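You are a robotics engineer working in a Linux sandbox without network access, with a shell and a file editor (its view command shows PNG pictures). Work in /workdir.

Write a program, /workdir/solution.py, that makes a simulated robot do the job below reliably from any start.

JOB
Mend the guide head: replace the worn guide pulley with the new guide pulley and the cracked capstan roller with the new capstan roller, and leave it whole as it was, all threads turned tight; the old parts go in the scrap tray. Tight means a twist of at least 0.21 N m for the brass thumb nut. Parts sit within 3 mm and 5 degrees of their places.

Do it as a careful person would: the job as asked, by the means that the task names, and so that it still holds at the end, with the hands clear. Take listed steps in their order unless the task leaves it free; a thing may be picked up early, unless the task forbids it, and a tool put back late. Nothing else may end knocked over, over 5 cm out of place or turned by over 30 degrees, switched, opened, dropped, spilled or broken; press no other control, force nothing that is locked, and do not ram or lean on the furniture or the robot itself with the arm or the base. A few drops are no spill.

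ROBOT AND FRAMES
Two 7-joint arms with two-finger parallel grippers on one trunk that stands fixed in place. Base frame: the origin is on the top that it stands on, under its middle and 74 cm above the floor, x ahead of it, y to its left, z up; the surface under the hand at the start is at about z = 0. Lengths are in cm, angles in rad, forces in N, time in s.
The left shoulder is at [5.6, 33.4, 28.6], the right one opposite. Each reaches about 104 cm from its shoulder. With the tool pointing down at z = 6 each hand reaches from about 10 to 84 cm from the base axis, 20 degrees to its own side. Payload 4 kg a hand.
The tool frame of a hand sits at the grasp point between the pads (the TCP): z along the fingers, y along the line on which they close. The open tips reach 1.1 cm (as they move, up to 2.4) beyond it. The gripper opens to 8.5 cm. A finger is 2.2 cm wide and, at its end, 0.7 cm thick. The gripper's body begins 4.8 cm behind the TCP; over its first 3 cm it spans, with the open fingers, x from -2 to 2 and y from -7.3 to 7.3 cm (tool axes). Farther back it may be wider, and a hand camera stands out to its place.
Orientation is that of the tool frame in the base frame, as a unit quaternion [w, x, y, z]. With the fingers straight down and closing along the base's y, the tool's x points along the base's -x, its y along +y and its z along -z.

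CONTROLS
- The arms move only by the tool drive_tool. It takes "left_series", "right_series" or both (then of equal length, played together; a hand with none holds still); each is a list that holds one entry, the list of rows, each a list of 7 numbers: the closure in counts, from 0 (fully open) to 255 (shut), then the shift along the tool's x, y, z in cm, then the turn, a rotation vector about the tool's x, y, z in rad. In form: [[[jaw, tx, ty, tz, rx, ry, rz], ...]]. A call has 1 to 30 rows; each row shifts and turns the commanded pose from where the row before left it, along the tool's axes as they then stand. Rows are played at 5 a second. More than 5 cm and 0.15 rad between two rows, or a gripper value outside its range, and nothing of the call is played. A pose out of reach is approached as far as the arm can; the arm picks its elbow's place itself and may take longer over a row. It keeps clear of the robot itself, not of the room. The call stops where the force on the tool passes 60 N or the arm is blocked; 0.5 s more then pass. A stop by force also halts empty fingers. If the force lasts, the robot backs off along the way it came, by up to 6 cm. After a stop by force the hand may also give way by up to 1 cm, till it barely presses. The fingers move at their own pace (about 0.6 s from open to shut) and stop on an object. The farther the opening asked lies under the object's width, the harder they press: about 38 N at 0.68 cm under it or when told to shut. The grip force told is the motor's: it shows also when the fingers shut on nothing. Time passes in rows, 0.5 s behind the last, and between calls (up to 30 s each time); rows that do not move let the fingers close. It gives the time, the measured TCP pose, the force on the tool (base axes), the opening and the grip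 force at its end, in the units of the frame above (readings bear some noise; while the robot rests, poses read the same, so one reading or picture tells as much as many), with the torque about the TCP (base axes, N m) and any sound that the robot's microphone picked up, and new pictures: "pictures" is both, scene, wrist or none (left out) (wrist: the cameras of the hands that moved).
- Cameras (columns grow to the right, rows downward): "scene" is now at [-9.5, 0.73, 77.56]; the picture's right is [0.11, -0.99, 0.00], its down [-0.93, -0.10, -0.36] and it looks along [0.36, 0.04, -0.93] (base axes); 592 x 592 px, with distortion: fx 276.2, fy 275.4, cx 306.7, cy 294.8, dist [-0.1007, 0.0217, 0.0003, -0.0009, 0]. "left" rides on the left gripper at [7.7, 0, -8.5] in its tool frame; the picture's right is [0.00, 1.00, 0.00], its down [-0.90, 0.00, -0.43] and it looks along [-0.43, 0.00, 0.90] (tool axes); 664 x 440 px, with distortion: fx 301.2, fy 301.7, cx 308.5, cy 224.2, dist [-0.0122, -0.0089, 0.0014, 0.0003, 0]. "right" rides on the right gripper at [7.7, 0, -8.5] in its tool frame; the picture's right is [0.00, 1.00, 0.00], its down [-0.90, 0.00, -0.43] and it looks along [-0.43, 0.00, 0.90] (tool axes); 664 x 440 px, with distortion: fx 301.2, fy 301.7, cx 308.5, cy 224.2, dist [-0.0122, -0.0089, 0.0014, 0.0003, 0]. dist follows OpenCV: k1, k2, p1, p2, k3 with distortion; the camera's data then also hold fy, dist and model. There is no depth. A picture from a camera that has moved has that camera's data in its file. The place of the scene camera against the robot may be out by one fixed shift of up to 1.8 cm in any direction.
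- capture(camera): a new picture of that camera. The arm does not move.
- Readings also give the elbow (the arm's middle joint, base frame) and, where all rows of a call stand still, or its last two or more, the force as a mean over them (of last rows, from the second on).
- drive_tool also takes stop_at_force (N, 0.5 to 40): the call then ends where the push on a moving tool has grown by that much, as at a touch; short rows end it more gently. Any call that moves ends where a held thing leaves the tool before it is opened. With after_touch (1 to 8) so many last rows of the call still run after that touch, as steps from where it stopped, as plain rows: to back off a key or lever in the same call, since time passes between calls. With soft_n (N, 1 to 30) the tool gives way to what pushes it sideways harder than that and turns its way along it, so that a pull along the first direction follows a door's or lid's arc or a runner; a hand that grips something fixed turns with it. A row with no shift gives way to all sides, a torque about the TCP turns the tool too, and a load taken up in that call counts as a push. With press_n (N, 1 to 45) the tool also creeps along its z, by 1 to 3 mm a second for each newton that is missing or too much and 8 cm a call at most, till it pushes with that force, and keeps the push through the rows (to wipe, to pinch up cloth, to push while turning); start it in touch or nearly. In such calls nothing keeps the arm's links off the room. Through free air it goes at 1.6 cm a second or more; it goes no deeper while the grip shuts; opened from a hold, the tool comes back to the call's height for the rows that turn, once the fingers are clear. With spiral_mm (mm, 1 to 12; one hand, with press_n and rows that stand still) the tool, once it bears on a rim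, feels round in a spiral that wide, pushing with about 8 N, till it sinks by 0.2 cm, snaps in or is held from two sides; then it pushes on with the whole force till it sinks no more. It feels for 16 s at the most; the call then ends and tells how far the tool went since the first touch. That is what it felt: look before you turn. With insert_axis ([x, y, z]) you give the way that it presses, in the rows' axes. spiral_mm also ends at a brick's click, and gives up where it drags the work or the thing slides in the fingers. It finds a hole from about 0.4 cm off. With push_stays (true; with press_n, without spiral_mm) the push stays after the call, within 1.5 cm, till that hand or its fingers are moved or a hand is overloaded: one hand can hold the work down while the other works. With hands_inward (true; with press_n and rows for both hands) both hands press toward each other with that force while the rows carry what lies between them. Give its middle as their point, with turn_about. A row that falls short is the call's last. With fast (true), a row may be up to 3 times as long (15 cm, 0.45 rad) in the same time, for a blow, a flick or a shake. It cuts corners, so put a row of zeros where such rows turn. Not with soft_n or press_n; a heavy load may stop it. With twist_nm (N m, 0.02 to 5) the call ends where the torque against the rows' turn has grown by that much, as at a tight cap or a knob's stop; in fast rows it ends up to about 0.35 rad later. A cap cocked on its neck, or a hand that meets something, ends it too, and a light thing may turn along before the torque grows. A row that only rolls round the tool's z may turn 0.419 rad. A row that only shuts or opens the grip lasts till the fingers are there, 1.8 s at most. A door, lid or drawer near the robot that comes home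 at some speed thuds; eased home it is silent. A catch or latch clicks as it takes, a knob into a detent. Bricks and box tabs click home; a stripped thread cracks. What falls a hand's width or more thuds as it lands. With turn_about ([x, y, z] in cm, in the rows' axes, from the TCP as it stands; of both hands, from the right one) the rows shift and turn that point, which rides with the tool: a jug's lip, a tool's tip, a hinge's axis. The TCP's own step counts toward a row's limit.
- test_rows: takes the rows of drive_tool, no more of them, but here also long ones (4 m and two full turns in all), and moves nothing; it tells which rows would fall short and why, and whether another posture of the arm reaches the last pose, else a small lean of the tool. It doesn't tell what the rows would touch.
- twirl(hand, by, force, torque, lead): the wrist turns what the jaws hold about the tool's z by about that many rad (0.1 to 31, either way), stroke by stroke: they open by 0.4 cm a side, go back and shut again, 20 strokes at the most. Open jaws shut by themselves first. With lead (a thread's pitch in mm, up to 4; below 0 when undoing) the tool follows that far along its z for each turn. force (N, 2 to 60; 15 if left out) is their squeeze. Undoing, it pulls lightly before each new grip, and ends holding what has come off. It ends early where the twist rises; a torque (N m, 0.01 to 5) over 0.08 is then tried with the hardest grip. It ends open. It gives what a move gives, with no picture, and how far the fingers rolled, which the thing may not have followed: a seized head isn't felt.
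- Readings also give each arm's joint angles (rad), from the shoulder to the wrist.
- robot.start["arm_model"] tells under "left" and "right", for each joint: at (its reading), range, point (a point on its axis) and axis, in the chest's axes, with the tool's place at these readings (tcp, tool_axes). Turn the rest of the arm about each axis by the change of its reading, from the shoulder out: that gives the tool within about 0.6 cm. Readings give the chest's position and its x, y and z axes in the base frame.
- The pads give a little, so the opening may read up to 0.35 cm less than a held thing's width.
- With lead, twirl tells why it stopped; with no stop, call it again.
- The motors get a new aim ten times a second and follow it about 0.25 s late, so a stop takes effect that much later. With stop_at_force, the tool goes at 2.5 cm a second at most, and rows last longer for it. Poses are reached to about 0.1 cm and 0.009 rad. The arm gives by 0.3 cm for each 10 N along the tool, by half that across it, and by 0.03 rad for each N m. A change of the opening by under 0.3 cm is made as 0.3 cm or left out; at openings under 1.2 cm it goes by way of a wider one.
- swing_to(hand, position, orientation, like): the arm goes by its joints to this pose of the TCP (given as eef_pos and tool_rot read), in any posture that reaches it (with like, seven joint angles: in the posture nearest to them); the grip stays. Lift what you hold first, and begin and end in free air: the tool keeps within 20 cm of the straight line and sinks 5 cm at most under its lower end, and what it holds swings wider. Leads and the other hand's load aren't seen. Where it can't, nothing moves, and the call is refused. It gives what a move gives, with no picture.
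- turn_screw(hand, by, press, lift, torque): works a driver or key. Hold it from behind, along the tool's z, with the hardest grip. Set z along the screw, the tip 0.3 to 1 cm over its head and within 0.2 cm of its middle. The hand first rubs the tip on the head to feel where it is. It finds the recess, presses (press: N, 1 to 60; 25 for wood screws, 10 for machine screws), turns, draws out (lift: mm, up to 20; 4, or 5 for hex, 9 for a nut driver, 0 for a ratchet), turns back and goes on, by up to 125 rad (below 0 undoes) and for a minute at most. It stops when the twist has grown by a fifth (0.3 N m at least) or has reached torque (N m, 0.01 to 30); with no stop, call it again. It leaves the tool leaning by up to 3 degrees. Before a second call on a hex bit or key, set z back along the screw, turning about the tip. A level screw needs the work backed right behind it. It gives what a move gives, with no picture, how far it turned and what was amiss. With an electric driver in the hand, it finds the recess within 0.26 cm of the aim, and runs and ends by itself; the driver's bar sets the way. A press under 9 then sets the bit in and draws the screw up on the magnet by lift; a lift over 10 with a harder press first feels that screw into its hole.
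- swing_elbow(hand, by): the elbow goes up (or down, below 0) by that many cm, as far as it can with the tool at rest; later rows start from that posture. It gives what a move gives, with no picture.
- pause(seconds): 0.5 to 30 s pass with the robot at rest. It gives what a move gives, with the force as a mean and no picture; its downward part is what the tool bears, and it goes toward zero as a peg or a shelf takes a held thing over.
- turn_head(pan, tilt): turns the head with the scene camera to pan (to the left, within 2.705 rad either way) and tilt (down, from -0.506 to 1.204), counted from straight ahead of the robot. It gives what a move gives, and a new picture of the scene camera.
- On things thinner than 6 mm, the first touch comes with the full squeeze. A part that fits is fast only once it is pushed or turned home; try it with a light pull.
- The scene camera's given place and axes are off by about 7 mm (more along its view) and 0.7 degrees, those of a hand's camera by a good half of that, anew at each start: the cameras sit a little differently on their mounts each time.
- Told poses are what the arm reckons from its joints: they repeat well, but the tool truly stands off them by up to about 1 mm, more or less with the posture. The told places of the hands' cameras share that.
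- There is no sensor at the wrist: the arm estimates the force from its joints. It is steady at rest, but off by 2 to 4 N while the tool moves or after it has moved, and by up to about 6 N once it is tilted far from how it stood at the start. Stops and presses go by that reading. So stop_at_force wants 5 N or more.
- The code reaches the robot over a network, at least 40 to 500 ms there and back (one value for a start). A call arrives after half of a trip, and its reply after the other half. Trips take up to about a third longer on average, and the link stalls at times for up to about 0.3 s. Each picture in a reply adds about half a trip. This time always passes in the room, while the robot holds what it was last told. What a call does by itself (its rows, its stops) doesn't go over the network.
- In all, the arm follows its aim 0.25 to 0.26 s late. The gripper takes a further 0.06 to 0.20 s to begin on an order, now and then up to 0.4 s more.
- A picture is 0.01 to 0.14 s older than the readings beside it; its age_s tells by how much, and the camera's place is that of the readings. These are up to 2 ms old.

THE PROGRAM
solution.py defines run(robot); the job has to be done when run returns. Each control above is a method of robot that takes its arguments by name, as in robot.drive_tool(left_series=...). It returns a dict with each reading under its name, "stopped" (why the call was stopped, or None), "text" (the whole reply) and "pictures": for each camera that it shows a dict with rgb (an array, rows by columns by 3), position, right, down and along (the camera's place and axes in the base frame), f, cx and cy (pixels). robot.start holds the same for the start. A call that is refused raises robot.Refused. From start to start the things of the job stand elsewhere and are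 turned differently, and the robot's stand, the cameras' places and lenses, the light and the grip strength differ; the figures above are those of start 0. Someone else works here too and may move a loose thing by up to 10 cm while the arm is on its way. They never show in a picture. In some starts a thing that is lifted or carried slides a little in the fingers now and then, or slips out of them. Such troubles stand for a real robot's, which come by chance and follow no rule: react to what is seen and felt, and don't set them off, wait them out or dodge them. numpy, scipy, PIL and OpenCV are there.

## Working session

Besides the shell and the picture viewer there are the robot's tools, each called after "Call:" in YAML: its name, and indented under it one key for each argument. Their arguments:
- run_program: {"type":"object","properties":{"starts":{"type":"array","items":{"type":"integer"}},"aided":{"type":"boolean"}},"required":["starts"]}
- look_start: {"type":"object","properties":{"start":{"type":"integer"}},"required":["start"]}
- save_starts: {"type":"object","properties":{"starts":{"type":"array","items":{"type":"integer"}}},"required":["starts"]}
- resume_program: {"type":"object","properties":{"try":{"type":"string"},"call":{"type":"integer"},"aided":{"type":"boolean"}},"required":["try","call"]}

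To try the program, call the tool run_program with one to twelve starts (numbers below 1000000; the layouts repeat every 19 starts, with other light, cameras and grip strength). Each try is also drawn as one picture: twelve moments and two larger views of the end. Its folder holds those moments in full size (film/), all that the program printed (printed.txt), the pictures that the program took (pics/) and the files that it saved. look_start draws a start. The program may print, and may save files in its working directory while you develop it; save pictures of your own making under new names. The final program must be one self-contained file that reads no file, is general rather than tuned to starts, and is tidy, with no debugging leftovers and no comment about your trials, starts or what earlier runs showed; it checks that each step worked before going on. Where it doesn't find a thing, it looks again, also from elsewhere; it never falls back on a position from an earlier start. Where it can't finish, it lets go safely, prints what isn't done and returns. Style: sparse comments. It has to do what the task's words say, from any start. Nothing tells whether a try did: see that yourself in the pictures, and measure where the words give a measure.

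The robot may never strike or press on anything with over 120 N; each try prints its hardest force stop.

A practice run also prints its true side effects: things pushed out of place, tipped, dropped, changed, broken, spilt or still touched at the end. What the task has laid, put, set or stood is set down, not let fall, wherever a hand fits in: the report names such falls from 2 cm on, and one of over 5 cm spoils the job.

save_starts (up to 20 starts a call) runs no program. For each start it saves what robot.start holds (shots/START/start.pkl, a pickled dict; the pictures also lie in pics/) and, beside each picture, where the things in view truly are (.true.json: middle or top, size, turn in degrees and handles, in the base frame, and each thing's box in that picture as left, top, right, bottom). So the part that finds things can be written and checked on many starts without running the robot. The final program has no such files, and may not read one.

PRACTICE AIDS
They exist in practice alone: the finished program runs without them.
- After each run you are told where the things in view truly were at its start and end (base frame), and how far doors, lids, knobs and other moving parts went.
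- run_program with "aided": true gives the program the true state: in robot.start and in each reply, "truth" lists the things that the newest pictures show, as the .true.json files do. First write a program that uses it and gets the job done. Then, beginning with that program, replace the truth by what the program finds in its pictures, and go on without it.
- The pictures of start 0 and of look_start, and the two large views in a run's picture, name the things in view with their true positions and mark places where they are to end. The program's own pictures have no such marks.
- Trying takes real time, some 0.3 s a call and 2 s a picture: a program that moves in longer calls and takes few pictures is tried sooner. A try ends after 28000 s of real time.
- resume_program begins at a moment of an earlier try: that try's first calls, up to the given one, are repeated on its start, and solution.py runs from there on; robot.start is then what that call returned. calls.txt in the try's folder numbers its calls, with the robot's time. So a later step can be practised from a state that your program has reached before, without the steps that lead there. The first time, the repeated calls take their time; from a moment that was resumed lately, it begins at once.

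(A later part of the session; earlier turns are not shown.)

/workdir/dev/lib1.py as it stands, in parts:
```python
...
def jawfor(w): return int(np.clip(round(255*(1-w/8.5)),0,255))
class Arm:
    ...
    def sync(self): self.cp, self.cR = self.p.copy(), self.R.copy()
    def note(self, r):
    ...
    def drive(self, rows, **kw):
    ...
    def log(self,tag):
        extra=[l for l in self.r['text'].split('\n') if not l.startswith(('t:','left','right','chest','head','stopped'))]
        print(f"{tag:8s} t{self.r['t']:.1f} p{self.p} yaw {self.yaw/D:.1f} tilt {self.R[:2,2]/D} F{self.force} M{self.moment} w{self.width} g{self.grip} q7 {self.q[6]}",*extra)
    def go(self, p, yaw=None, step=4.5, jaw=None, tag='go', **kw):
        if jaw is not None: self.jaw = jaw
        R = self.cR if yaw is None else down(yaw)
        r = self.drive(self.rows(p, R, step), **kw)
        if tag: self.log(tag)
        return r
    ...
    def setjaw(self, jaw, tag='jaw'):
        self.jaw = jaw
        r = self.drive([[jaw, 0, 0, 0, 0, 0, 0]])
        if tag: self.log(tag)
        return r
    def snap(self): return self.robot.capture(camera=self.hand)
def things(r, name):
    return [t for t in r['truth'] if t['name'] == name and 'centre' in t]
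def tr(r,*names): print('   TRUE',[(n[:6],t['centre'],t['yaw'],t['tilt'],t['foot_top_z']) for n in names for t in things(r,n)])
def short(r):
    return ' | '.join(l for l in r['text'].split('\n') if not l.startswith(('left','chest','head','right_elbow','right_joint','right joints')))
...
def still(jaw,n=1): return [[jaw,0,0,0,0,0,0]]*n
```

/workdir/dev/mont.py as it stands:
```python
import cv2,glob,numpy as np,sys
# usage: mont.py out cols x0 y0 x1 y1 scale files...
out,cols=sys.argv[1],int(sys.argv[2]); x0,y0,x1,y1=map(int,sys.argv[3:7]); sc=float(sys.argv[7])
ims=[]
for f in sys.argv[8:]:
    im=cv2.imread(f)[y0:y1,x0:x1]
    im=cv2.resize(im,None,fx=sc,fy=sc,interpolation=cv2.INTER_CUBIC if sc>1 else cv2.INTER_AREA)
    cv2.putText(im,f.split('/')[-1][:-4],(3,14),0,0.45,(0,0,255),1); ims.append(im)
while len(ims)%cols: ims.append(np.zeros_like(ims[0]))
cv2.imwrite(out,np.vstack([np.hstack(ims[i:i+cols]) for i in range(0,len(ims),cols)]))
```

View /workdir/pics/m.png

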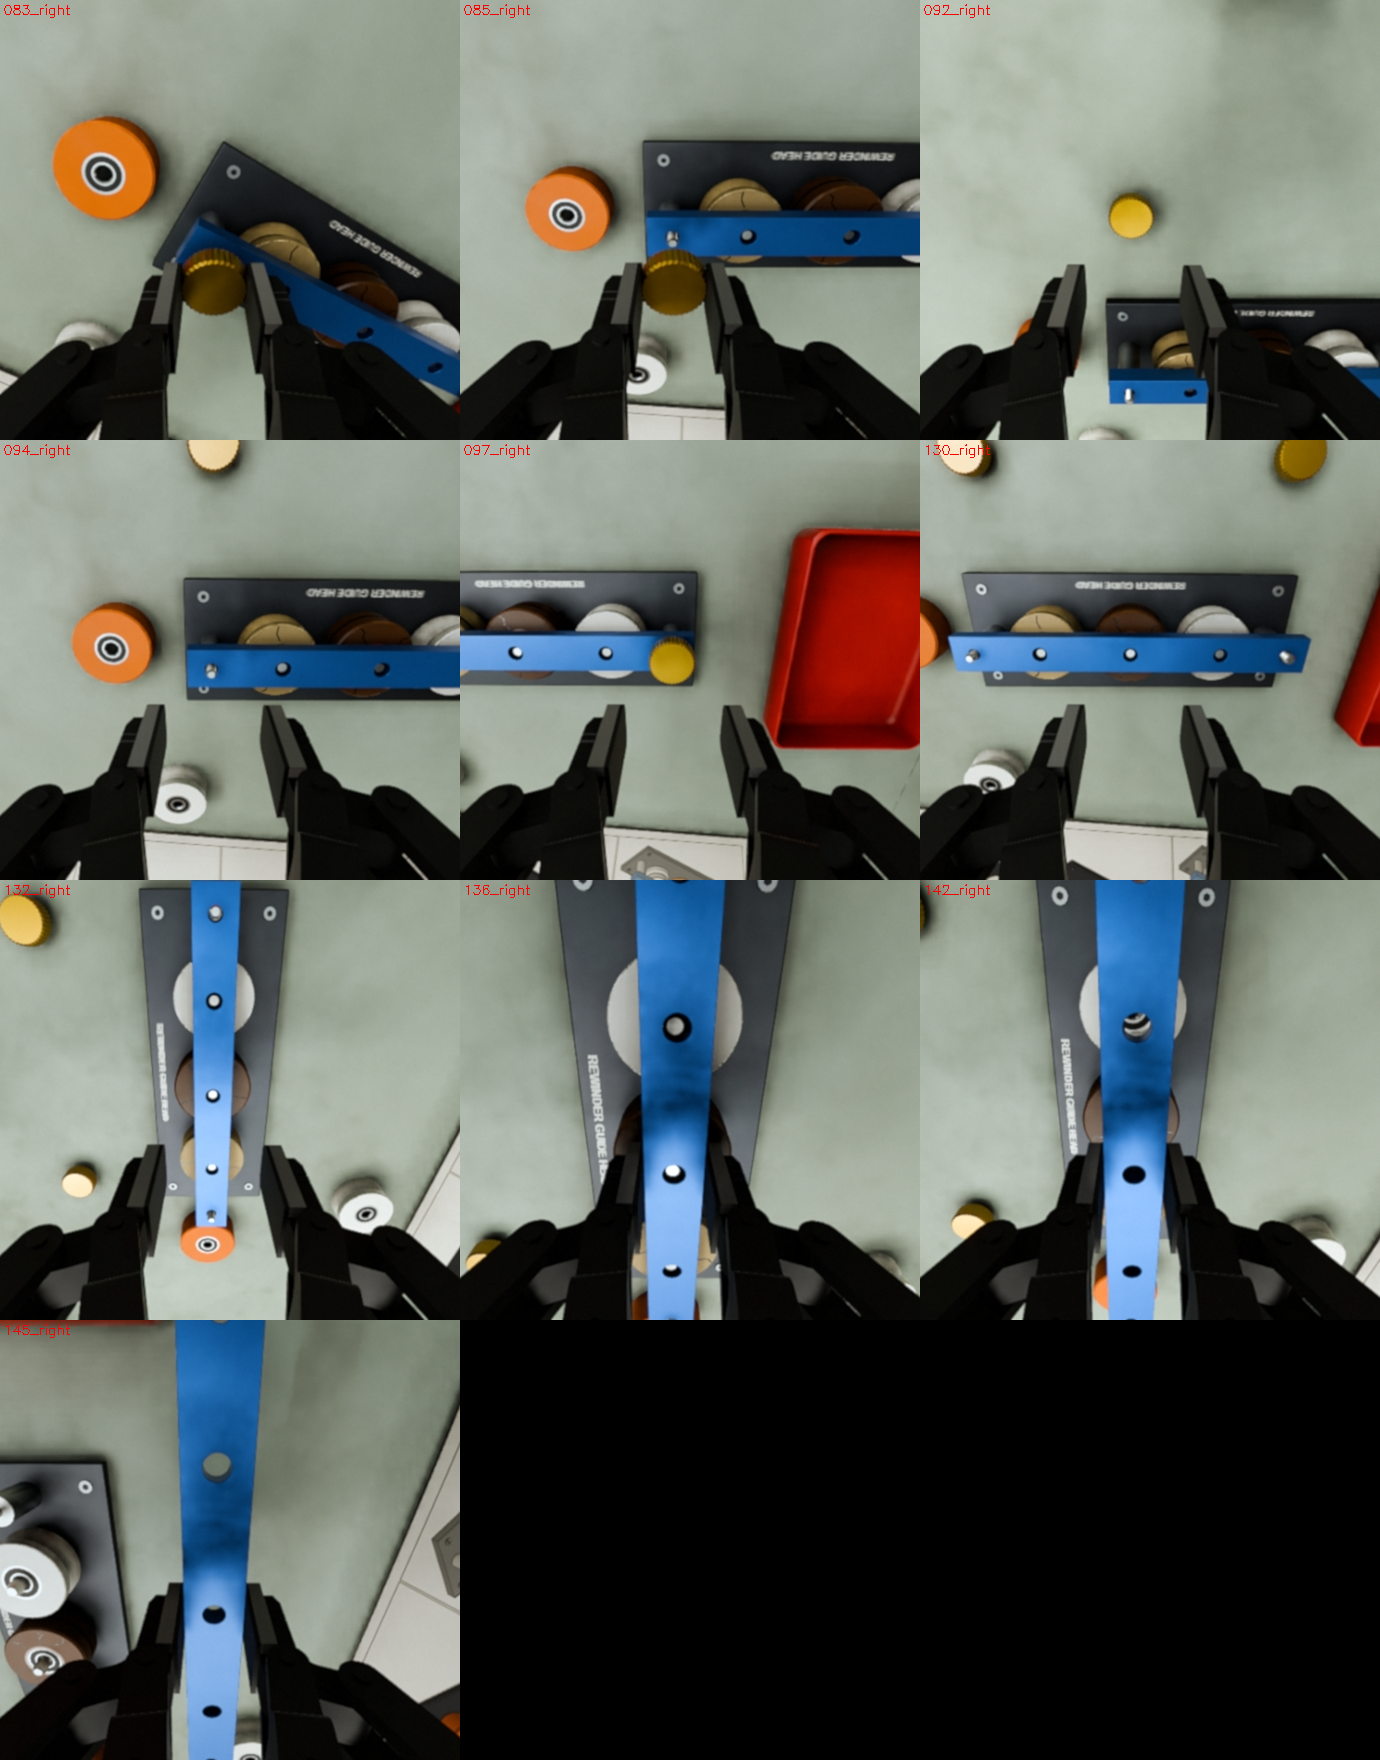

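```bash
cd /workdir; tail -1 runs/006_start0/calls.txt; cat > solution.py <<'E'
import sys,time; sys.path.insert(0,'/workdir/dev')
from lib1 import *
def run(robot):
    A = Arm(robot,'right',255); Y=-90*D
    A.go([41,12,3.0],Y)
    r=A.go([41,12,1.8],Y,step=0.15,stop_at_force=6); tr(r,'bridge bar')
    A.setjaw(jawfor(4))
    A.go([41,12,12],Y,jaw=jawfor(6.6)); A.snap()
    A.go([30.5,-0.8,10],Y); r=A.snap()
    for name,w,dst in (('worn guide pulley',4.8,[34.5,29]),('cracked capstan roller',5.2,[27.5,29])):
        c=things(r,name)[0]['centre']
        A.go([c[0],c[1],7],Y,jaw=jawfor(6.6))
        A.go([c[0],c[1],3.6],Y,step=1)
        A.setjaw(255); A.snap()
        for k in range(3):
            r=A.go(A.cp+[0,0,0.6],step=0.3); tr(r,name)
        A.go([c[0],c[1],9],Y)
        A.go(dst+[9],0); 
        A.go(dst+[3.2],0)
        r=A.go(dst+[2.0],0,step=0.15,stop_at_force=6); tr(r,name)
        A.setjaw(jawfor(w+0.8))
        A.go(dst+[12],0); A.snap()
        A.go([30.5,2,10],Y); r=A.snap()
    A.go([30.5,2,10],0); r=A.snap()
    A.go([44.6,-7.6,8],Y,jaw=0); r=A.snap()
    A.go([44.6,-7.6,2.4],Y,step=1.5)
    A.setjaw(255); 
    A.go([44.6,-7.6,9],Y); r=A.snap(); tr(r,'guide pulley')
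    A.go([30.6,-0.9,8],Y); r=A.snap(); tr(r,'guide pulley','guide head plate')
E
```

```text
116 228.4 s capture
```

Call:
resume_program:
  try: "006_start0"
  call: 116
  aided: true

```text
start 0: the program ran to its end; ended at 285 s after 49 calls; force stops 1, the hardest at 72 N; side effects: gh base was pushed out of place; gh scrap was pushed out of place; gh pulley b is still touched; picture: runs/007_start0/film.png
truly, at the start (base frame, cm): guide pulley middle [30.5, 10.8, 2.3], turned -90.0 degrees; capstan roller middle [30.3, -11.5, 1.1], turned -94.0 degrees; guide pulley middle [44.6, -7.6, 1.1], turned 57.0 degrees; bridge bar middle [30.5, 5.0, 4.1], turned -90.0 degrees; brass thumb nut middle [30.5, 15.0, 5.3], turned -90.0 degrees; brass thumb nut middle [30.5, -5.0, 5.3], turned -90.0 degrees; worn guide pulley middle [30.5, -0.8, 2.3], turned -90.0 degrees; cracked capstan roller middle [30.5, 5.0, 2.3], turned -90.0 degrees; scrap tray top [31.0, 29.0, 0.4], turned -90.0 degrees; scrap tray middle [31.0, 29.0, 1.8], turned -90.0 degrees; clamp knob middle [34.0, 51.5, 1.0], turned 0.0 degrees; unpolished connector middle [24.0, 47.1, 3.6], turned -90.0 degrees; guide head plate middle [30.5, 5.0, 2.7], turned -90.0 degrees; leaflet middle [61.6, 2.1, 13.3], turned -96.0 degrees; unpolished connector middle [24.0, 56.7, 3.6], turned -90.0 degrees; brass collar middle [34.0, 60.5, 0.6], turned 0.0 degrees
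truly, at the end (base frame, cm): guide pulley middle [25.0, -0.7, 2.3], turned -155.0 degrees; capstan roller middle [30.2, -20.2, 1.1], turned -66.0 degrees; guide pulley middle [30.6, -1.0, 6.7], turned 57.0 degrees; bridge bar middle [41.0, 12.0, 0.5], turned -90.0 degrees; brass thumb nut middle [18.5, 13.3, 0.8], turned 52.0 degrees; brass thumb nut middle [18.5, -7.6, 0.8], turned 86.0 degrees; worn guide pulley middle [30.8, 17.6, 2.8], turned -99.0 degrees; cracked capstan roller middle [26.1, -6.4, 2.3], turned -23.0 degrees; scrap tray top [27.0, 20.3, 0.4], turned -92.0 degrees; guide head plate middle [26.1, -6.4, 2.7], turned -79.0 degrees; scrap tray middle [27.0, 20.3, 1.8], turned -92.0 degrees; leaflet middle [61.6, 2.1, 13.3], turned -96.0 degrees; clamp knob middle [34.0, 51.5, 1.0], turned 0.0 degrees; unpolished connector middle [24.0, 47.1, 3.6], turned -90.0 degrees; unpolished connector middle [24.0, 56.7, 3.6], turned -90.0 degrees; brass collar middle [34.0, 60.5, 0.6], turned 0.0 degrees
 0.1 ] w0.0 g30.7 q7 0.784 stops so far: 1, the hardest at 72 N
go       t264.9 p[27.55 29.03  8.87] yaw 0.1 tilt [-0.23 -0.11] F[-0.6  0.1  2.1] M[-0.28 -0.16  0.22] w0.0 g30.4 q7 1.815 stops so far: 1, the hardest at 72 N
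go       t265.8 p[27.59 29.69  5.26] yaw -0.1 tilt [0.12 1.03] F[-1.6 -0.2 28.5] M[-0.19  0.    0.24] w0.0 g30.2 q7 1.801 stops so far: 1, the hardest at 72 N
  STOPPED stopped in row 7 (right hand): the force on the tool changed by as much as was asked; the commanded pose now lies on the row's line, as far along as the tool got
go       t267.8 p[27.62 30.18  5.25] yaw -0.0 tilt [0.46 1.49] F[0.7 1.3 2.9] M[-0.19 -0.16  0.13] w0.0 g30.8 q7 1.799 stops so far: 1, the hardest at 72 N
   TRUE [('cracke', [26.1, -6.4, 2.3], -23.0, 0, [1.2, 3.4])]
jaw      t269.1 p[27.6  30.15  5.2 ] yaw -0.0 tilt [0.46 1.49] F[-0.4  1.1  2.5] M[-0.31 -0.22  0.21] w6.05 g0.0 q7 1.799 stops so far: 1, the hardest at 72 N
go       t270.1 p[27.5  28.93 11.89] yaw -0.0 tilt [-0.11 -0.11] F[-0.1  1.2  1.3] M[-0.29 -0.17  0.22] w6.05 g0.0 q7 1.81 stops so far: 1, the hardest at 72 N
go       t273.1 p[30.46  1.93  9.91] yaw -90.2 tilt [-0.08 -0.08] F[-0.9  1.4  1.3] M[-0.26  0.02  0.19] w6.05 g0.1 q7 0.705 stops so far: 1, the hardest at 72 N
go       t276.2 p[30.48  1.99  9.9 ] yaw -0.1 tilt [-0.11 -0.23] F[0.4 1.7 0.8] M[-0.31  0.06  0.22] w6.05 g0.1 q7 1.948 stops so far: 1, the hardest at 72 N
go       t279.2 p[44.56 -7.68  7.83] yaw -90.2 tilt [-0.24  0.08] F[-0.1 -0.5  1. ] M[-0.06 -0.23  0.05] w8.51 g0.0 q7 1.096 stops so far: 1, the hardest at 72 N
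go       t280.6 p[44.57 -7.67  2.2 ] yaw -90.2 tilt [-0.24  0.08] F[-1.2  1.   2. ] M[-0.19 -0.24  0.37] w8.51 g0.0 q7 1.103 stops so far: 1, the hardest at 72 N
jaw      t282.5 p[44.56 -7.67  2.22] yaw -90.2 tilt [-0.08  0.08] F[-1.5  0.4  2.3] M[-0.13 -0.24  0.37] w4.76 g37.2 q7 1.103 stops so far: 1, the hardest at 72 N
go       t283.5 p[44.53 -7.67  8.84] yaw -90.2 tilt [-0.24  0.08] F[0.6 0.2 1. ] M[-0.06 -0.06 -0.02] w4.76 g36.8 q7 1.101 stops so far: 1, the hardest at 72 N
   TRUE [('guide ', [25.0, -0.7, 2.3], -155.0, 0, [1.2, 3.4]), ('guide ', [44.6, -7.6, 7.7], 57.0, 0, [6.6, 8.8])]
go       t284.9 p[30.55 -0.97  7.85] yaw -90.1 tilt [0.   0.16] F[0.2 0.5 1.1] M[-0.22 -0.21  0.26] w4.76 g36.8 q7 0.766 stops so far: 1, the hardest at 72 N
   TRUE [('guide ', [25.0, -0.7, 2.3], -155.0, 0, [1.2, 3.4]), ('guide ', [30.6, -1.0, 6.7], 57.0, 0, [5.6, 7.8]), ('guide ', [26.1, -6.4, 2.7], -79.0, 0, [0.0, 5.3])]
```

```bash
cd /workdir; R=$(ls -d runs/* | tail -1); grep -v STOPPED $R/printed.txt | head -30 | cut -c1-130; tail -1 $R/calls.txt;  python3 dev/mont.py pics/m.png 4 110 0 510 440 1 $R/pics/*right.png
```

```text
go       t229.4 p[41.02 11.97  3.01] yaw -89.9 tilt [0.16 0.32] F[-0.3  0.1  0.6] M[-0.14 -0.1   0.17] w2.41 g37.4 q7 0.813
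go       t231.7 p[41.01 11.96  2.38] yaw -89.9 tilt [-0.    0.16] F[0.4 0.2 2.3] M[-0.46 -0.09  0.42] w2.41 g37.7 q7 0.812
   TRUE [('bridge', [41.0, 12.0, 0.5], -90.0, 0, [0.0, 1.0])]
jaw      t232.7 p[41.01 11.96  2.37] yaw -89.9 tilt [-0.    0.16] F[0.4 0.2 2.1] M[-0.37 -0.1   0.41] w4.09 g0.2 q7 0.812
go       t233.8 p[41.   12.   12.01] yaw -90.0 tilt [0.   0.16] F[1.  0.6 0.5] M[-0.01  0.16  0.44] w6.69 g0.0 q7 0.778
go       t235.4 p[30.34 -0.71 10.09] yaw -89.9 tilt [0.08 0.24] F[-0.2  1.5  1.6] M[-0.23 -0.16  0.26] w6.69 g0.1 q7 0.803
go       t236.3 p[30.57 -0.86  7.03] yaw -89.9 tilt [0. 0.] F[0.1 1.  0.9] M[-0.41  0.01  0.11] w6.69 g0.1 q7 0.82
go       t237.6 p[30.55 -0.88  3.61] yaw -90.0 tilt [0. 0.] F[0.4 0.9 1.2] M[-0.15 -0.06  0.21] w6.69 g0.1 q7 0.834
jaw      t239.3 p[30.55 -0.88  3.63] yaw -90.0 tilt [0.   0.16] F[0.2 0.9 1.2] M[-0.15 -0.07  0.22] w4.68 g36.8 q7 0.834
go       t240.6 p[30.55 -0.9   4.19] yaw -90.0 tilt [0.   0.16] F[0.4 0.5 1.3] M[-0.11 -0.15  0.3 ] w4.68 g37.5 q7 0.831
   TRUE [('worn g', [30.6, -0.9, 2.9], -90.0, 0, [1.7, 4.0])]
go       t241.5 p[30.55 -0.91  4.81] yaw -90.0 tilt [0.   0.16] F[-0.8  0.5  0.7] M[-0.22 -0.2   0.15] w4.68 g37.8 q7 0.827
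   TRUE [('worn g', [30.6, -0.9, 3.5], -90.0, 0, [2.4, 4.6])]
go       t242.5 p[30.58 -0.88  5.5 ] yaw -90.0 tilt [0.   0.16] F[0.  1.2 0.4] M[-0.02 -0.15  0.3 ] w4.68 g37.3 q7 0.822
   TRUE [('worn g', [30.6, -0.9, 4.2], -90.0, 0, [3.1, 5.3])]
go       t243.3 p[30.51 -0.88  9.07] yaw -90.0 tilt [ 0.08 -0.24] F[-0.8  0.7  0.8] M[-0.27 -0.21  0.24] w4.68 g37.4 q7 0.82
go       t246.1 p[33.86 24.08  9.  ] yaw -15.2 tilt [0.36 0.07] F[-0.5 -0.2  0.1] M[-0.28 -0.1   0.14] w4.68 g37.5 q7 1.695
go       t247.1 p[34.12 24.59  5.7 ] yaw -15.3 tilt [0.74 0.36] F[-2.3 -3.8 34.7] M[-0.38  0.09  0.22] w4.73 g37.7 q7 1.684
go       t248.3 p[34.16 24.63  5.25] yaw -15.3 tilt [0.76 0.48] F[-2.  -0.4  3.4] M[ 0.06 -0.11  0.21] w4.68 g36.8 q7 1.682
   TRUE [('worn g', [34.2, 24.6, 4.6], -15.0, 1, [3.5, 5.7])]
jaw      t249.3 p[34.15 24.62  5.23] yaw -15.3 tilt [0.76 0.48] F[-1.7 -0.3  2.6] M[ 0.07 -0.09  0.2 ] w5.6 g0.0 q7 1.682
go       t250.1 p[34.15 25.33  6.39] yaw -12.6 tilt [0.73 0.38] F[-0.3 -0.1  0.8] M[-0.06  0.07  0.23] w5.6 g0.0 q7 1.721
go       t253.1 p[24.78  0.25  4.93] yaw -102.5 tilt [1.77 1.27] F[ 5.3  4.4 12.2] M[-0.42 -0.08  0.12] w5.85 g5.9 q7 0.532
go       t254.2 p[20.28 -5.25  2.  ] yaw -102.3 tilt [2.23 1.06] F[ 7.7  9.1 20.2] M[-0.62 -0.66  0.38] w7.28 g9.5 q7 0.543
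go       t255.4 p[19.76 -5.39  2.23] yaw -102.6 tilt [2.92 0.57] F[-8.7  1.  11.5] M[-0.12 -0.41  0.3 ] w7.84 g0.2 q7 0.515 stops 
jaw      t257.1 p[20.63 -5.31  2.81] yaw -102.8 tilt [3.71 1.05] F[ 7.7 -4.1 31.5] M[-0.52 -0.9   0.07] w4.73 g20.7 q7 0.517 stops
go       t258.4 p[20.62 -5.33  2.86] yaw -102.7 tilt [3.2  0.95] F[ 9.2 -2.  15.7] M[-0.3  -0.16  0.33] w4.68 g18.7 q7 0.522 stops
   TRUE [('cracke', [24.4, -6.1, 2.3], -16.0, 0, [1.2, 3.4])]
go       t259.8 p[19.96 -5.38  3.22] yaw -102.3 tilt [2.48 1.12] F[-2.7  1.8  3.6] M[-0.22 -0.22  0.32] w0.0 g28.5 q7 0.522 stops 
   TRUE [('cracke', [24.4, -6.2, 2.3], -16.0, 0, [1.2, 3.4])]
165 285.0 s capture
```

View /workdir/pics/m.png

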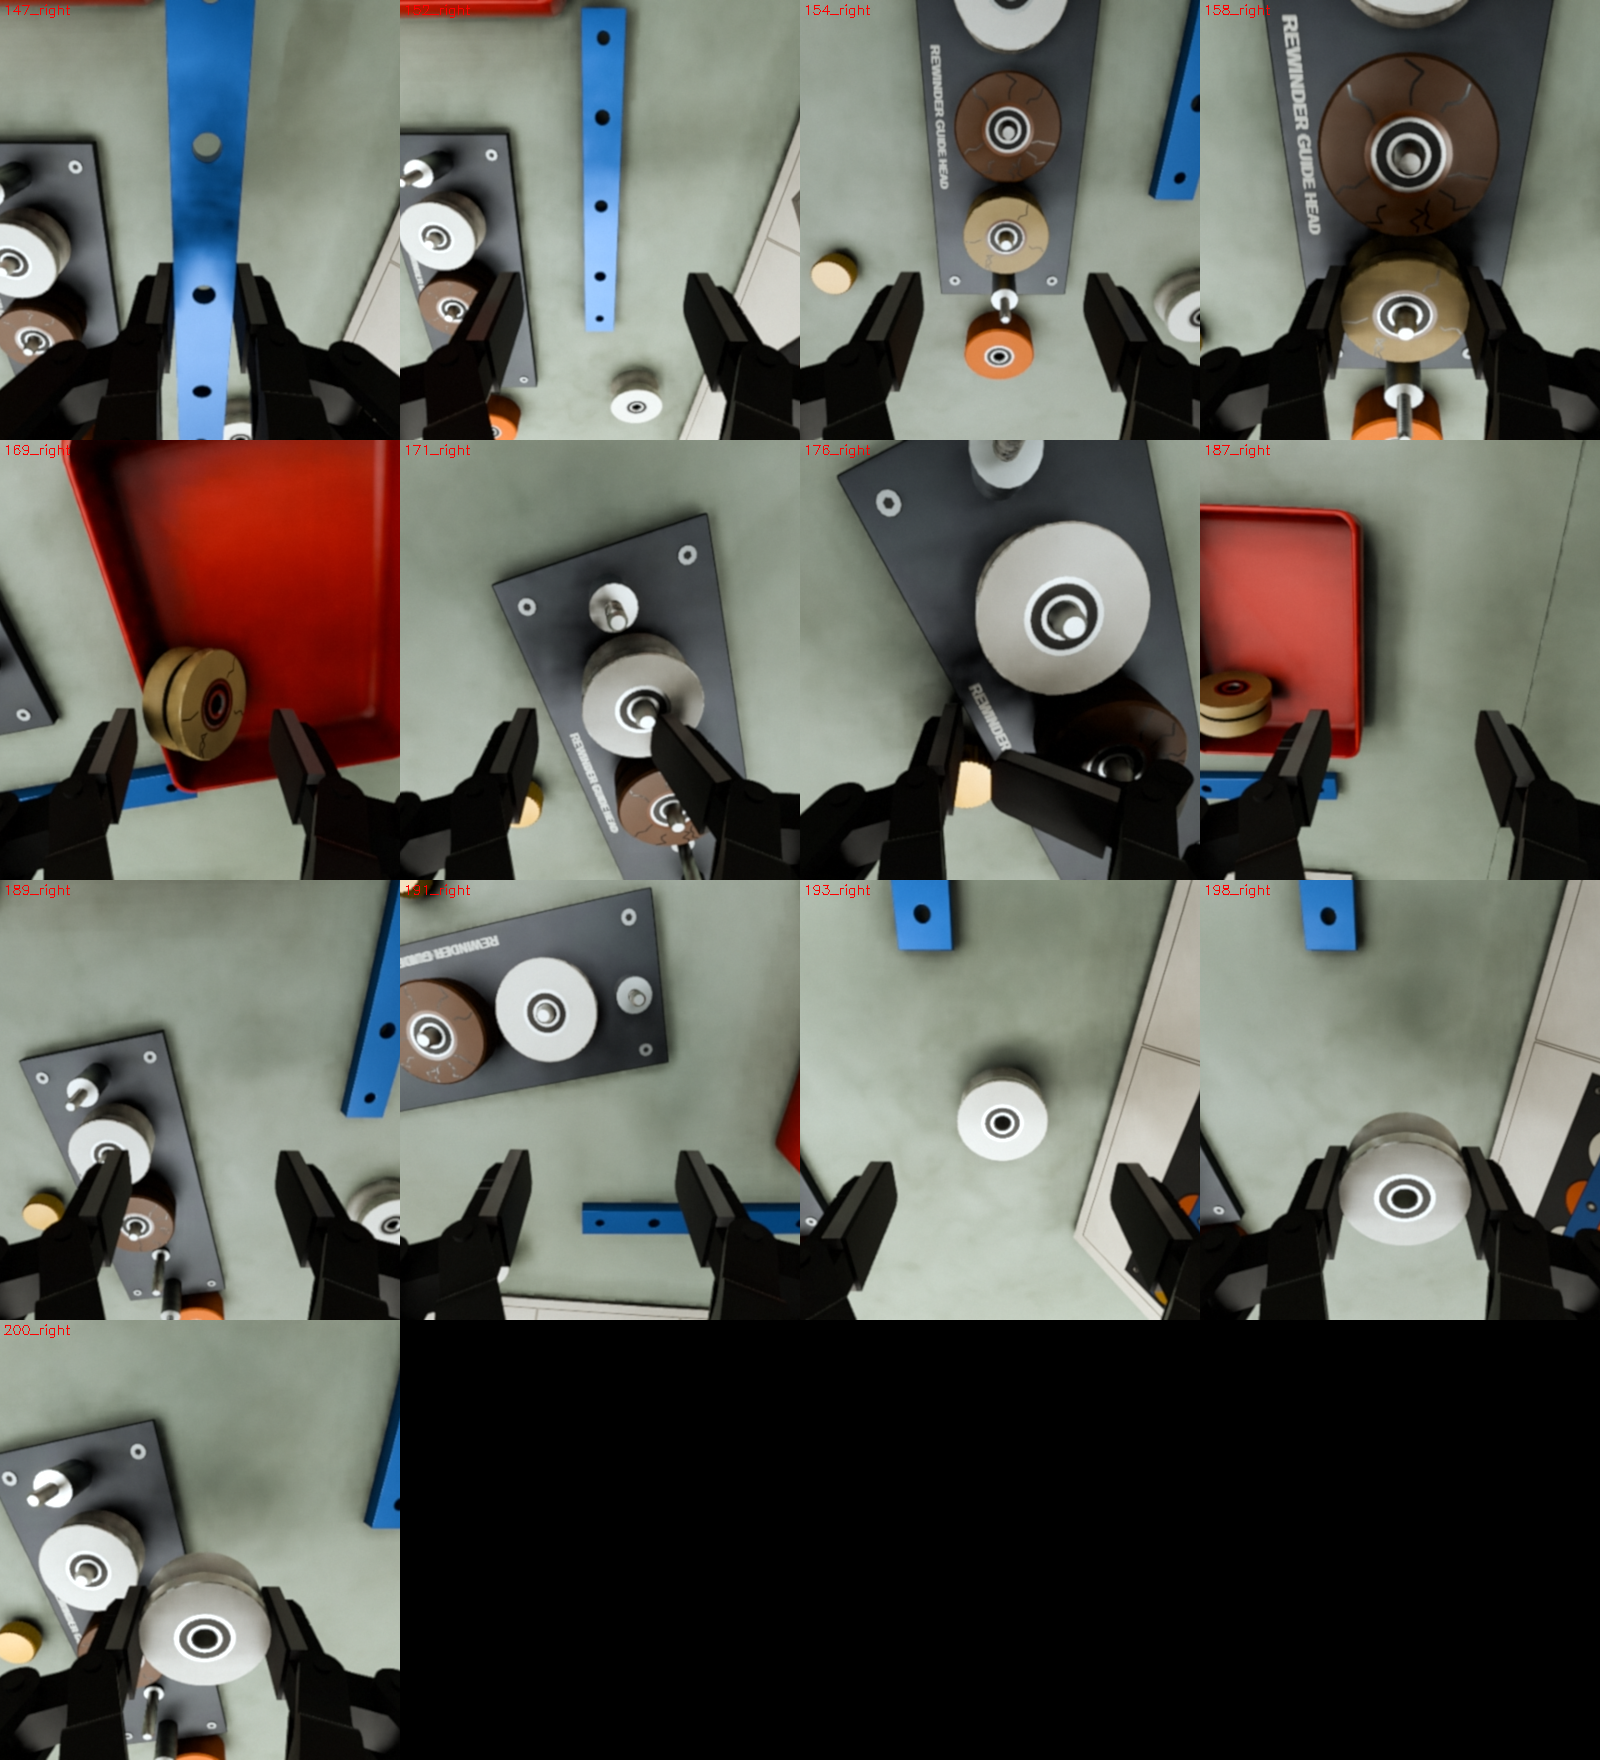

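```bash
cd /workdir; cat > solution.py <<'E'
import sys,time; sys.path.insert(0,'/workdir/dev')
from lib1 import *
def run(robot):
    A = Arm(robot,'right'); L=Arm(robot,'left')
    A.go([30,0,16],0)
    def test(A,p,yaw):
        rows=A.rows([p[0],p[1],12],A.cR,step=400,turn=7)
        y0=np.arctan2(-A.cR[1,0],-A.cR[0,0])
        rows+= [[0,0,0,0,0,0,-(yaw-y0)],[0,0,0,12-p[2],0,0,0]]
        return robot.test_rows(**{A.hand+'_series':[rows]})
    r=test(A,[34,39,3],0); print(r)
    r=A.go([34,29,16],0); print(r['text'])
    A.note(r); A.sync(); A.go([30,0,16],0)
    L.go([L.p[0],L.p[1],40],0); L.go([30,68,42],0)
    print(test(A,[34,39,3],0))
    for p in ([35,39,3],[27,42,3],[22,42,3],[7.8,8.1,2],[13.2,10.5,2],[15.7,.8,2],[15.2,-1.3,2],[4.9,-23.4,2],[16,-22.7,2],[22.6,-31.2,2],[15.6,14.1,2],[8,-8,2],[10,0,2],[10,18,2],[20.5,10,7],[20.5,-10,7],[25.5,25,7],[25.5,-20,7]):
        out=[]
        for y in (-180,-135,-90,-45,0,45,90,135):
            t=test(A,p,y*D)['text']
            out.append('ok' if 'short' not in t else t[:0]+'X')
            if out[-1]=='X': last=t
        print(p,out, last[:200] if 'X' in out else '')
    r=robot.turn_head(pan=0.0,tilt=1.2)
E
```

```text
(no output)
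```

Call:
run_program:
  starts: [0]

```text
start 0: the program ran to its end; ended at 19 s after 152 calls; force stops 0; side effects: none; picture: runs/008_start0/film.png
truly, at the start (base frame, cm): guide pulley middle [30.5, 10.8, 2.3], turned -90.0 degrees; capstan roller middle [30.3, -11.5, 1.1], turned -94.0 degrees; guide pulley middle [44.6, -7.6, 1.1], turned 57.0 degrees; bridge bar middle [30.5, 5.0, 4.1], turned -90.0 degrees; brass thumb nut middle [30.5, 15.0, 5.3], turned -90.0 degrees; brass thumb nut middle [30.5, -5.0, 5.3], turned -90.0 degrees; worn guide pulley middle [30.5, -0.8, 2.3], turned -90.0 degrees; cracked capstan roller middle [30.5, 5.0, 2.3], turned -90.0 degrees; scrap tray top [31.0, 29.0, 0.4], turned -90.0 degrees; scrap tray middle [31.0, 29.0, 1.8], turned -90.0 degrees; clamp knob middle [34.0, 51.5, 1.0], turned 0.0 degrees; unpolished connector middle [24.0, 47.1, 3.6], turned -90.0 degrees; guide head plate middle [30.5, 5.0, 2.7], turned -90.0 degrees; leaflet middle [61.6, 2.1, 13.3], turned -96.0 degrees; unpolished connector middle [24.0, 56.7, 3.6], turned -90.0 degrees; brass collar middle [34.0, 60.5, 0.6], turned 0.0 degrees
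truly, at the end (base frame, cm): guide pulley middle [30.5, 10.8, 2.3], turned -90.0 degrees; capstan roller middle [30.3, -11.5, 1.1], turned -94.0 degrees; guide pulley middle [44.6, -7.6, 1.1], turned 57.0 degrees; bridge bar middle [30.5, 5.0, 4.1], turned -90.0 degrees; brass thumb nut middle [30.5, 15.0, 5.3], turned -90.0 degrees; brass thumb nut middle [30.5, -5.0, 5.3], turned -90.0 degrees; worn guide pulley middle [30.5, -0.8, 2.3], turned -90.0 degrees; cracked capstan roller middle [30.5, 5.0, 2.3], turned -90.0 degrees; scrap tray top [31.0, 29.0, 0.4], turned -90.0 degrees; guide head plate middle [30.5, 5.0, 2.7], turned -90.0 degrees; leaflet middle [61.6, 2.1, 13.3], turned -96.0 degrees; scrap tray middle [31.0, 29.0, 1.8], turned -90.0 degrees; unpolished connector middle [24.0, 59.9, 3.6], turned -90.0 degrees; brass collar middle [34.0, 60.5, 0.6], turned 0.0 degrees; unpolished connector middle [24.0, 50.3, 3.6], turned -90.0 degrees; clamp knob middle [34.0, 51.5, 1.0], turned 0.0 degrees
from here; it does with the tool turned 
[22, 42, 3] ['X', 'X', 'X', 'X', 'X', 'X', 'X', 'X'] right hand would fall short: row 1, 2, 3 (row 1: joint 4 at its end (1 is at the shoulder); short by 4.9 cm and 0.0 rad; no clear posture reaches the last pose from here; it does with the tool turned 
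[7.8, 8.1, 2] ['ok', 'ok', 'ok', 'ok', 'ok', 'ok', 'ok', 'ok'] 
[13.2, 10.5, 2] ['ok', 'ok', 'ok', 'ok', 'ok', 'ok', 'ok', 'ok'] 
[15.7, 0.8, 2] ['ok', 'ok', 'ok', 'ok', 'ok', 'ok', 'ok', 'ok'] 
[15.2, -1.3, 2] ['ok', 'ok', 'ok', 'ok', 'ok', 'ok', 'ok', 'ok'] 
[4.9, -23.4, 2] ['X', 'X', 'X', 'X', 'X', 'X', 'X', 'X'] right hand would fall short: row 1, 2, 3 (row 1: joint 4 at its end (1 is at the shoulder); short by 10.5 cm and 0.0 rad; no clear posture reaches the last pose from here; it does with the tool turned
[16, -22.7, 2] ['X', 'X', 'X', 'X', 'X', 'X', 'X', 'X'] right hand would fall short: row 1, 2, 3 (row 1: joint 4 at its end (1 is at the shoulder); short by 4.3 cm and 0.0 rad; no clear posture reaches the last pose from here; it does with the tool turned 
[22.6, -31.2, 2] ['X', 'X', 'X', 'X', 'X', 'X', 'X', 'X'] right hand would fall short: row 1, 2, 3 (row 1: joint 4 at its end (1 is at the shoulder); short by 4.2 cm and 0.0 rad; no clear posture reaches the last pose from here; it does with the tool turned 
[15.6, 14.1, 2] ['ok', 'ok', 'ok', 'ok', 'ok', 'ok', 'ok', 'X'] right hand would fall short: row 3 (row 3: joint 6, 7 at its end (1 is at the shoulder); short by 7.4 cm and 0.017 rad; another posture of the arm reaches the last pose)
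[8, -8, 2] ['ok', 'ok', 'ok', 'ok', 'ok', 'ok', 'ok', 'ok'] 
[10, 0, 2] ['ok', 'ok', 'X', 'ok', 'X', 'ok', 'X', 'ok'] right hand would fall short: row 3 (row 3: the arm would meet the robot's body; short by 4.0 cm and 0.0 rad; no clear posture reaches the last pose from here)
[10, 18, 2] ['ok', 'ok', 'ok', 'ok', 'ok', 'ok', 'ok', 'ok'] 
[20.5, 10, 7] ['ok', 'ok', 'ok', 'ok', 'ok', 'ok', 'ok', 'X'] right hand would fall short: row 2, 3 (row 2: joint 6, 7 at its end (1 is at the shoulder); short by 0.0 cm and 0.052 rad; another posture of the arm reaches the last pose)
[20.5, -10, 7] ['ok', 'ok', 'ok', 'ok', 'ok', 'ok', 'ok', 'ok'] 
[25.5, 25, 7] ['ok', 'ok', 'ok', 'ok', 'ok', 'ok', 'ok', 'X'] right hand would fall short: row 2, 3 (row 2: joint 7 at its end (1 is at the shoulder); short by 0.1 cm and 0.524 rad; another posture of the arm reaches the last pose)
[25.5, -20, 7] ['ok', 'ok', 'ok', 'ok', 'ok', 'ok', 'ok', 'ok']
```

```bash
cd /workdir; R=$(ls -d runs/* | tail -1); cat $R/printed.txt | grep -v "^left\|^chest\|^head"| cut -c1-420
```

```text
go       t1.7 p[29.99  0.01 16.02] yaw -0.0 tilt [ 0.   -0.23] F[ 1.  -0.2  2. ] M[-0.09  0.    0.24] w8.51 g0.1 q7 2.026
{'stopped': None, 'text': 'right hand would fall short: row 1, 2, 3 (row 1: the arm would meet the other arm; short by 12.5 cm and 0.0 rad; no clear posture reaches the last pose from here; it does with the tool turned by [0.524, 0.0, 0.0] rad about the base axes)', 'right hand would fall short': 'row 1, 2, 3 (row 1: the arm would meet the other arm; short by 12.5 cm and 0.0 rad; no clear posture reaches the last pos
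go       t3.9 p[33.56 26.15 15.96] yaw -0.0 tilt [ 0.   -0.11] F[0.8 0.1 1.4] M[-0.07 -0.03  0.14] w8.51 g0.2 q7 1.906
t: 3.9
right_eef_pos: [33.56, 26.15, 15.96]
right_tool_rot: [0.0, 0.0, 1.0, -0.001]
right_force: [0.8, 0.1, 1.4]
right_moment: [-0.07, -0.03, 0.14]
right_width: 8.51
right_grip_force: 0.2
right_joint angles: [1.042, 0.976, -0.271, 0.792, 0.227, 1.396, 1.906]
right_elbow: [23.99, -3.28, 52.3]
right hand out of reach, approached as far as the arm can: row 7 (row 7: the arm would meet the other arm; short by 2.9 cm and 0.0 rad)
right joints allow a turn about the tool's z of: [0.175, -1.222]
go       t6.5 p[30.1   0.01 15.95] yaw -0.0 tilt [0. 0.] F[-0.4  1.   1.9] M[-0.09 -0.12  0.  ] w8.51 g0.0 q7 2.026
go       t7.8 p[44.62 30.92 40.03] yaw 0.0 tilt [ 0.23 -0.11] F[-0.9 -0.6 -0.6] M[ 0.11 -0.1  -0.19] w8.51 g0.2 q7 2.578
go       t10.1 p[32.71 61.05 41.45] yaw 0.1 tilt [ 0.11 -0.11] F[-0.7 -0.6  0.4] M[ 0.17 -0.06  0.01] w8.51 g0.1 q7 3.065
{'stopped': None, 'text': 'right hand would fall short: row 1, 2, 3 (row 1: joint 4 at its end (1 is at the shoulder); short by 5.5 cm and 0.0 rad; no clear posture reaches the last pose from here; it does with the tool turned by [0.524, 0.0, 0.0] rad about the base axes)', 'right hand would fall short': 'row 1, 2, 3 (row 1: joint 4 at its end (1 is at the shoulder); short by 5.5 cm and 0.0 rad; no clear posture reac
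[35, 39, 3] ['X', 'X', 'X', 'X', 'X', 'X', 'X', 'X'] right hand would fall short: row 1, 2, 3 (row 1: joint 4 at its end (1 is at the shoulder); short by 5.8 cm and 0.0 rad; no clear posture reaches the last pose from here; it does with the tool turned 
[27, 42, 3] ['X', 'X', 'X', 'X', 'X', 'X', 'X', 'X'] right hand would fall short: row 1, 2, 3 (row 1: joint 4 at its end (1 is at the shoulder); short by 6.1 cm and 0.0 rad; no clear posture reaches the last pose from here; it does with the tool turned 
[22, 42, 3] ['X', 'X', 'X', 'X', 'X', 'X', 'X', 'X'] right hand would fall short: row 1, 2, 3 (row 1: joint 4 at its end (1 is at the shoulder); short by 4.9 cm and 0.0 rad; no clear posture reaches the last pose from here; it does with the tool turned 
[7.8, 8.1, 2] ['ok', 'ok', 'ok', 'ok', 'ok', 'ok', 'ok', 'ok'] 
[13.2, 10.5, 2] ['ok', 'ok', 'ok', 'ok', 'ok', 'ok', 'ok', 'ok'] 
[15.7, 0.8, 2] ['ok', 'ok', 'ok', 'ok', 'ok', 'ok', 'ok', 'ok'] 
[15.2, -1.3, 2] ['ok', 'ok', 'ok', 'ok', 'ok', 'ok', 'ok', 'ok'] 
[4.9, -23.4, 2] ['X', 'X', 'X', 'X', 'X', 'X', 'X', 'X'] right hand would fall short: row 1, 2, 3 (row 1: joint 4 at its end (1 is at the shoulder); short by 10.5 cm and 0.0 rad; no clear posture reaches the last pose from here; it does with the tool turned
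[16, -22.7, 2] ['X', 'X', 'X', 'X', 'X', 'X', 'X', 'X'] right hand would fall short: row 1, 2, 3 (row 1: joint 4 at its end (1 is at the shoulder); short by 4.3 cm and 0.0 rad; no clear posture reaches the last pose from here; it does with the tool turned 
[22.6, -31.2, 2] ['X', 'X', 'X', 'X', 'X', 'X', 'X', 'X'] right hand would fall short: row 1, 2, 3 (row 1: joint 4 at its end (1 is at the shoulder); short by 4.2 cm and 0.0 rad; no clear posture reaches the last pose from here; it does with the tool turned 
[15.6, 14.1, 2] ['ok', 'ok', 'ok', 'ok', 'ok', 'ok', 'ok', 'X'] right hand would fall short: row 3 (row 3: joint 6, 7 at its end (1 is at the shoulder); short by 7.4 cm and 0.017 rad; another posture of the arm reaches the last pose)
[8, -8, 2] ['ok', 'ok', 'ok', 'ok', 'ok', 'ok', 'ok', 'ok'] 
[10, 0, 2] ['ok', 'ok', 'X', 'ok', 'X', 'ok', 'X', 'ok'] right hand would fall short: row 3 (row 3: the arm would meet the robot's body; short by 4.0 cm and 0.0 rad; no clear posture reaches the last pose from here)
[10, 18, 2] ['ok', 'ok', 'ok', 'ok', 'ok', 'ok', 'ok', 'ok'] 
[20.5, 10, 7] ['ok', 'ok', 'ok', 'ok', 'ok', 'ok', 'ok', 'X'] right hand would fall short: row 2, 3 (row 2: joint 6, 7 at its end (1 is at the shoulder); short by 0.0 cm and 0.052 rad; another posture of the arm reaches the last pose)
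[20.5, -10, 7] ['ok', 'ok', 'ok', 'ok', 'ok', 'ok', 'ok', 'ok'] 
[25.5, 25, 7] ['ok', 'ok', 'ok', 'ok', 'ok', 'ok', 'ok', 'X'] right hand would fall short: row 2, 3 (row 2: joint 7 at its end (1 is at the shoulder); short by 0.1 cm and 0.524 rad; another posture of the arm reaches the last pose)
[25.5, -20, 7] ['ok', 'ok', 'ok', 'ok', 'ok', 'ok', 'ok', 'ok'] 
```

```bash
cd /workdir; grep -n "24[2-6]\.[0-9] s" runs/007_start0/calls.txt; cat > solution.py <<'E'
import sys,time; sys.path.insert(0,'/workdir/dev')
from lib1 import *
def run(robot):
    A = Arm(robot,'right',255); Y=-90*D
    c=np.array([30.55,-0.89])
    A.go([c[0],c[1],9],Y,tag=None); A.snap()
    for off in ([0,0],[.1,0],[0,.1],[.17,0],[0,-.17],[-.25,0],[0,.35]):
        p=c+off
        A.go([p[0],p[1],7.3],Y,tag=None)
        r=A.go([p[0],p[1],5.5],Y,step=0.2,stop_at_force=6,tag=str(off)); tr(r,'worn guide pulley','guide head plate')
        A.go([A.cp[0],A.cp[1],7.3],Y,tag=None)
    for off in ([0.3,0],[-.2,.25]):
        p=c+off
        A.go([p[0],p[1],7.0],Y,tag=None)
        r=A.drive(still(255,10),press_n=8,spiral_mm=4); A.log('spiral'); print(short(r)); tr(r,'worn guide pulley','guide head plate')
        A.go([A.cp[0],A.cp[1],7.3],Y,tag=None)
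    A.snap()
E
```

```text
130:130 242.5 s drive_tool
131:131 243.3 s drive_tool
132:132 246.1 s drive_tool
```

Call:
resume_program:
  try: "007_start0"
  call: 131
  aided: true

```text
start 0: the program ran to its end; ended at 285 s after 30 calls; force stops 0; side effects: gh pulley old is still touched; picture: runs/009_start0/film.png
truly, at the start (base frame, cm): guide pulley middle [30.5, 10.8, 2.3], turned -90.0 degrees; capstan roller middle [30.3, -11.5, 1.1], turned -94.0 degrees; guide pulley middle [44.6, -7.6, 1.1], turned 57.0 degrees; bridge bar middle [30.5, 5.0, 4.1], turned -90.0 degrees; brass thumb nut middle [30.5, 15.0, 5.3], turned -90.0 degrees; brass thumb nut middle [30.5, -5.0, 5.3], turned -90.0 degrees; worn guide pulley middle [30.5, -0.8, 2.3], turned -90.0 degrees; cracked capstan roller middle [30.5, 5.0, 2.3], turned -90.0 degrees; scrap tray top [31.0, 29.0, 0.4], turned -90.0 degrees; scrap tray middle [31.0, 29.0, 1.8], turned -90.0 degrees; clamp knob middle [34.0, 51.5, 1.0], turned 0.0 degrees; unpolished connector middle [24.0, 47.1, 3.6], turned -90.0 degrees; guide head plate middle [30.5, 5.0, 2.7], turned -90.0 degrees; leaflet middle [61.6, 2.1, 13.3], turned -96.0 degrees; unpolished connector middle [24.0, 56.7, 3.6], turned -90.0 degrees; brass collar middle [34.0, 60.5, 0.6], turned 0.0 degrees
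truly, at the end (base frame, cm): guide pulley middle [30.5, 10.7, 2.3], turned -90.0 degrees; capstan roller middle [30.3, -11.5, 1.1], turned -94.0 degrees; guide pulley middle [44.6, -7.6, 1.1], turned 57.0 degrees; bridge bar middle [41.0, 12.0, 0.5], turned -90.0 degrees; brass thumb nut middle [19.0, 15.0, 0.8], turned 45.0 degrees; brass thumb nut middle [18.9, -5.0, 0.8], turned 45.0 degrees; worn guide pulley middle [30.5, -0.9, 6.0], turned -90.0 degrees; cracked capstan roller middle [30.6, 4.9, 2.3], turned -90.0 degrees; scrap tray top [31.0, 29.0, 0.4], turned -90.0 degrees; guide head plate middle [30.5, 4.9, 2.7], turned -90.0 degrees; scrap tray middle [31.0, 29.0, 1.8], turned -90.0 degrees; leaflet middle [61.6, 2.1, 13.3], turned -96.0 degrees; clamp knob middle [34.0, 51.5, 1.0], turned 0.0 degrees; unpolished connector middle [24.0, 47.1, 3.6], turned -90.0 degrees; unpolished connector middle [24.0, 56.7, 3.6], turned -90.0 degrees; brass collar middle [34.0, 60.5, 0.6], turned 0.0 degrees
as asked; the commanded pose now lies on the row's line, as far along as the tool got
[-0.25, 0] t266.1 p[30.34 -0.83  6.71] yaw -90.0 tilt [0.   0.16] F[-0.2 -0.9  2.2] M[ 0.11 -0.21  0.24] w4.68 g37.5 q7 0.834
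   TRUE [('worn g', [30.4, -0.8, 5.4], -90.0, 0, [4.3, 6.5]), ('guide ', [30.6, 4.9, 2.7], -90.0, 0, [0.0, 5.3])]
  STOPPED stopped in row 6 (right hand): the force on the tool changed by as much as was asked; the commanded pose now lies on the row's line, as far along as the tool got
[0, 0.35] t269.4 p[30.57 -0.54  6.72] yaw -90.0 tilt [0.   0.16] F[ 0.4 -0.1  1.9] M[-0.08 -0.01  0.2 ] w4.68 g37.8 q7 0.829
   TRUE [('worn g', [30.6, -0.5, 5.4], -90.0, 0, [4.3, 6.5]), ('guide ', [30.6, 4.9, 2.7], -90.0, 0, [0.0, 5.3])]
  STOPPED stopped in row 10 (right hand): it sank and bears again, or is held from two sides; the commanded pose is now the measured one
spiral   t276.7 p[30.61 -0.9   3.64] yaw -90.2 tilt [-0.32 -0.16] F[-0.1  0.4  1.8] M[-0.13 -0.11  0.11] w4.68 g37.6 q7 0.84 the right tool went since the first touch: [-0.24, 0.03, -3.1]
t: 276.7 | right_eef_pos: [30.61, -0.9, 3.64] | right_tool_rot: [-0.001, 0.708, 0.706, -0.003] | right_force: [-0.1, 0.4, 1.8] | right_mean force: [-0.62, -0.17, 5.95] | right_moment: [-0.13, -0.11, 0.11] | right_width: 4.68 | right_grip_force: 37.6 | the right tool went since the first touch: [-0.24, 0.03, -3.1] | stopped in row 10 (right hand): it sank and bears again, or is held from two sides; the commanded pose is now the measured one
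   TRUE [('worn g', [30.6, -0.9, 2.3], -90.0, 1, [1.2, 3.4]), ('guide ', [30.6, 4.9, 2.7], -90.0, 0, [0.0, 5.3])]
  STOPPED stopped in row 10 (right hand): it sank and bears again, or is held from two sides; the commanded pose is now the measured one
spiral   t284.2 p[30.54 -0.89  3.64] yaw -90.0 tilt [ 0.41 -0.24] F[-1.1 -0.3  2.6] M[-0.04 -0.12  0.13] w4.68 g37.4 q7 0.81 the right tool went since the first touch: [0.19, -0.3, -3.1]
t: 284.2 | right_eef_pos: [30.54, -0.89, 3.64] | right_tool_rot: [0.004, 0.707, 0.707, 0.001] | right_force: [-1.1, -0.3, 2.6] | right_mean force: [-0.12, 0.11, 5.47] | right_moment: [-0.04, -0.12, 0.13] | right_width: 4.68 | right_grip_force: 37.4 | the right tool went since the first touch: [0.19, -0.3, -3.1] | stopped in row 10 (right hand): it sank and bears again, or is held from two sides; the commanded pose is now the measured one
   TRUE [('worn g', [30.6, -0.9, 2.3], -90.0, 0, [1.2, 3.4]), ('guide ', [30.6, 4.9, 2.7], -90.0, 0, [0.0, 5.3])]
```

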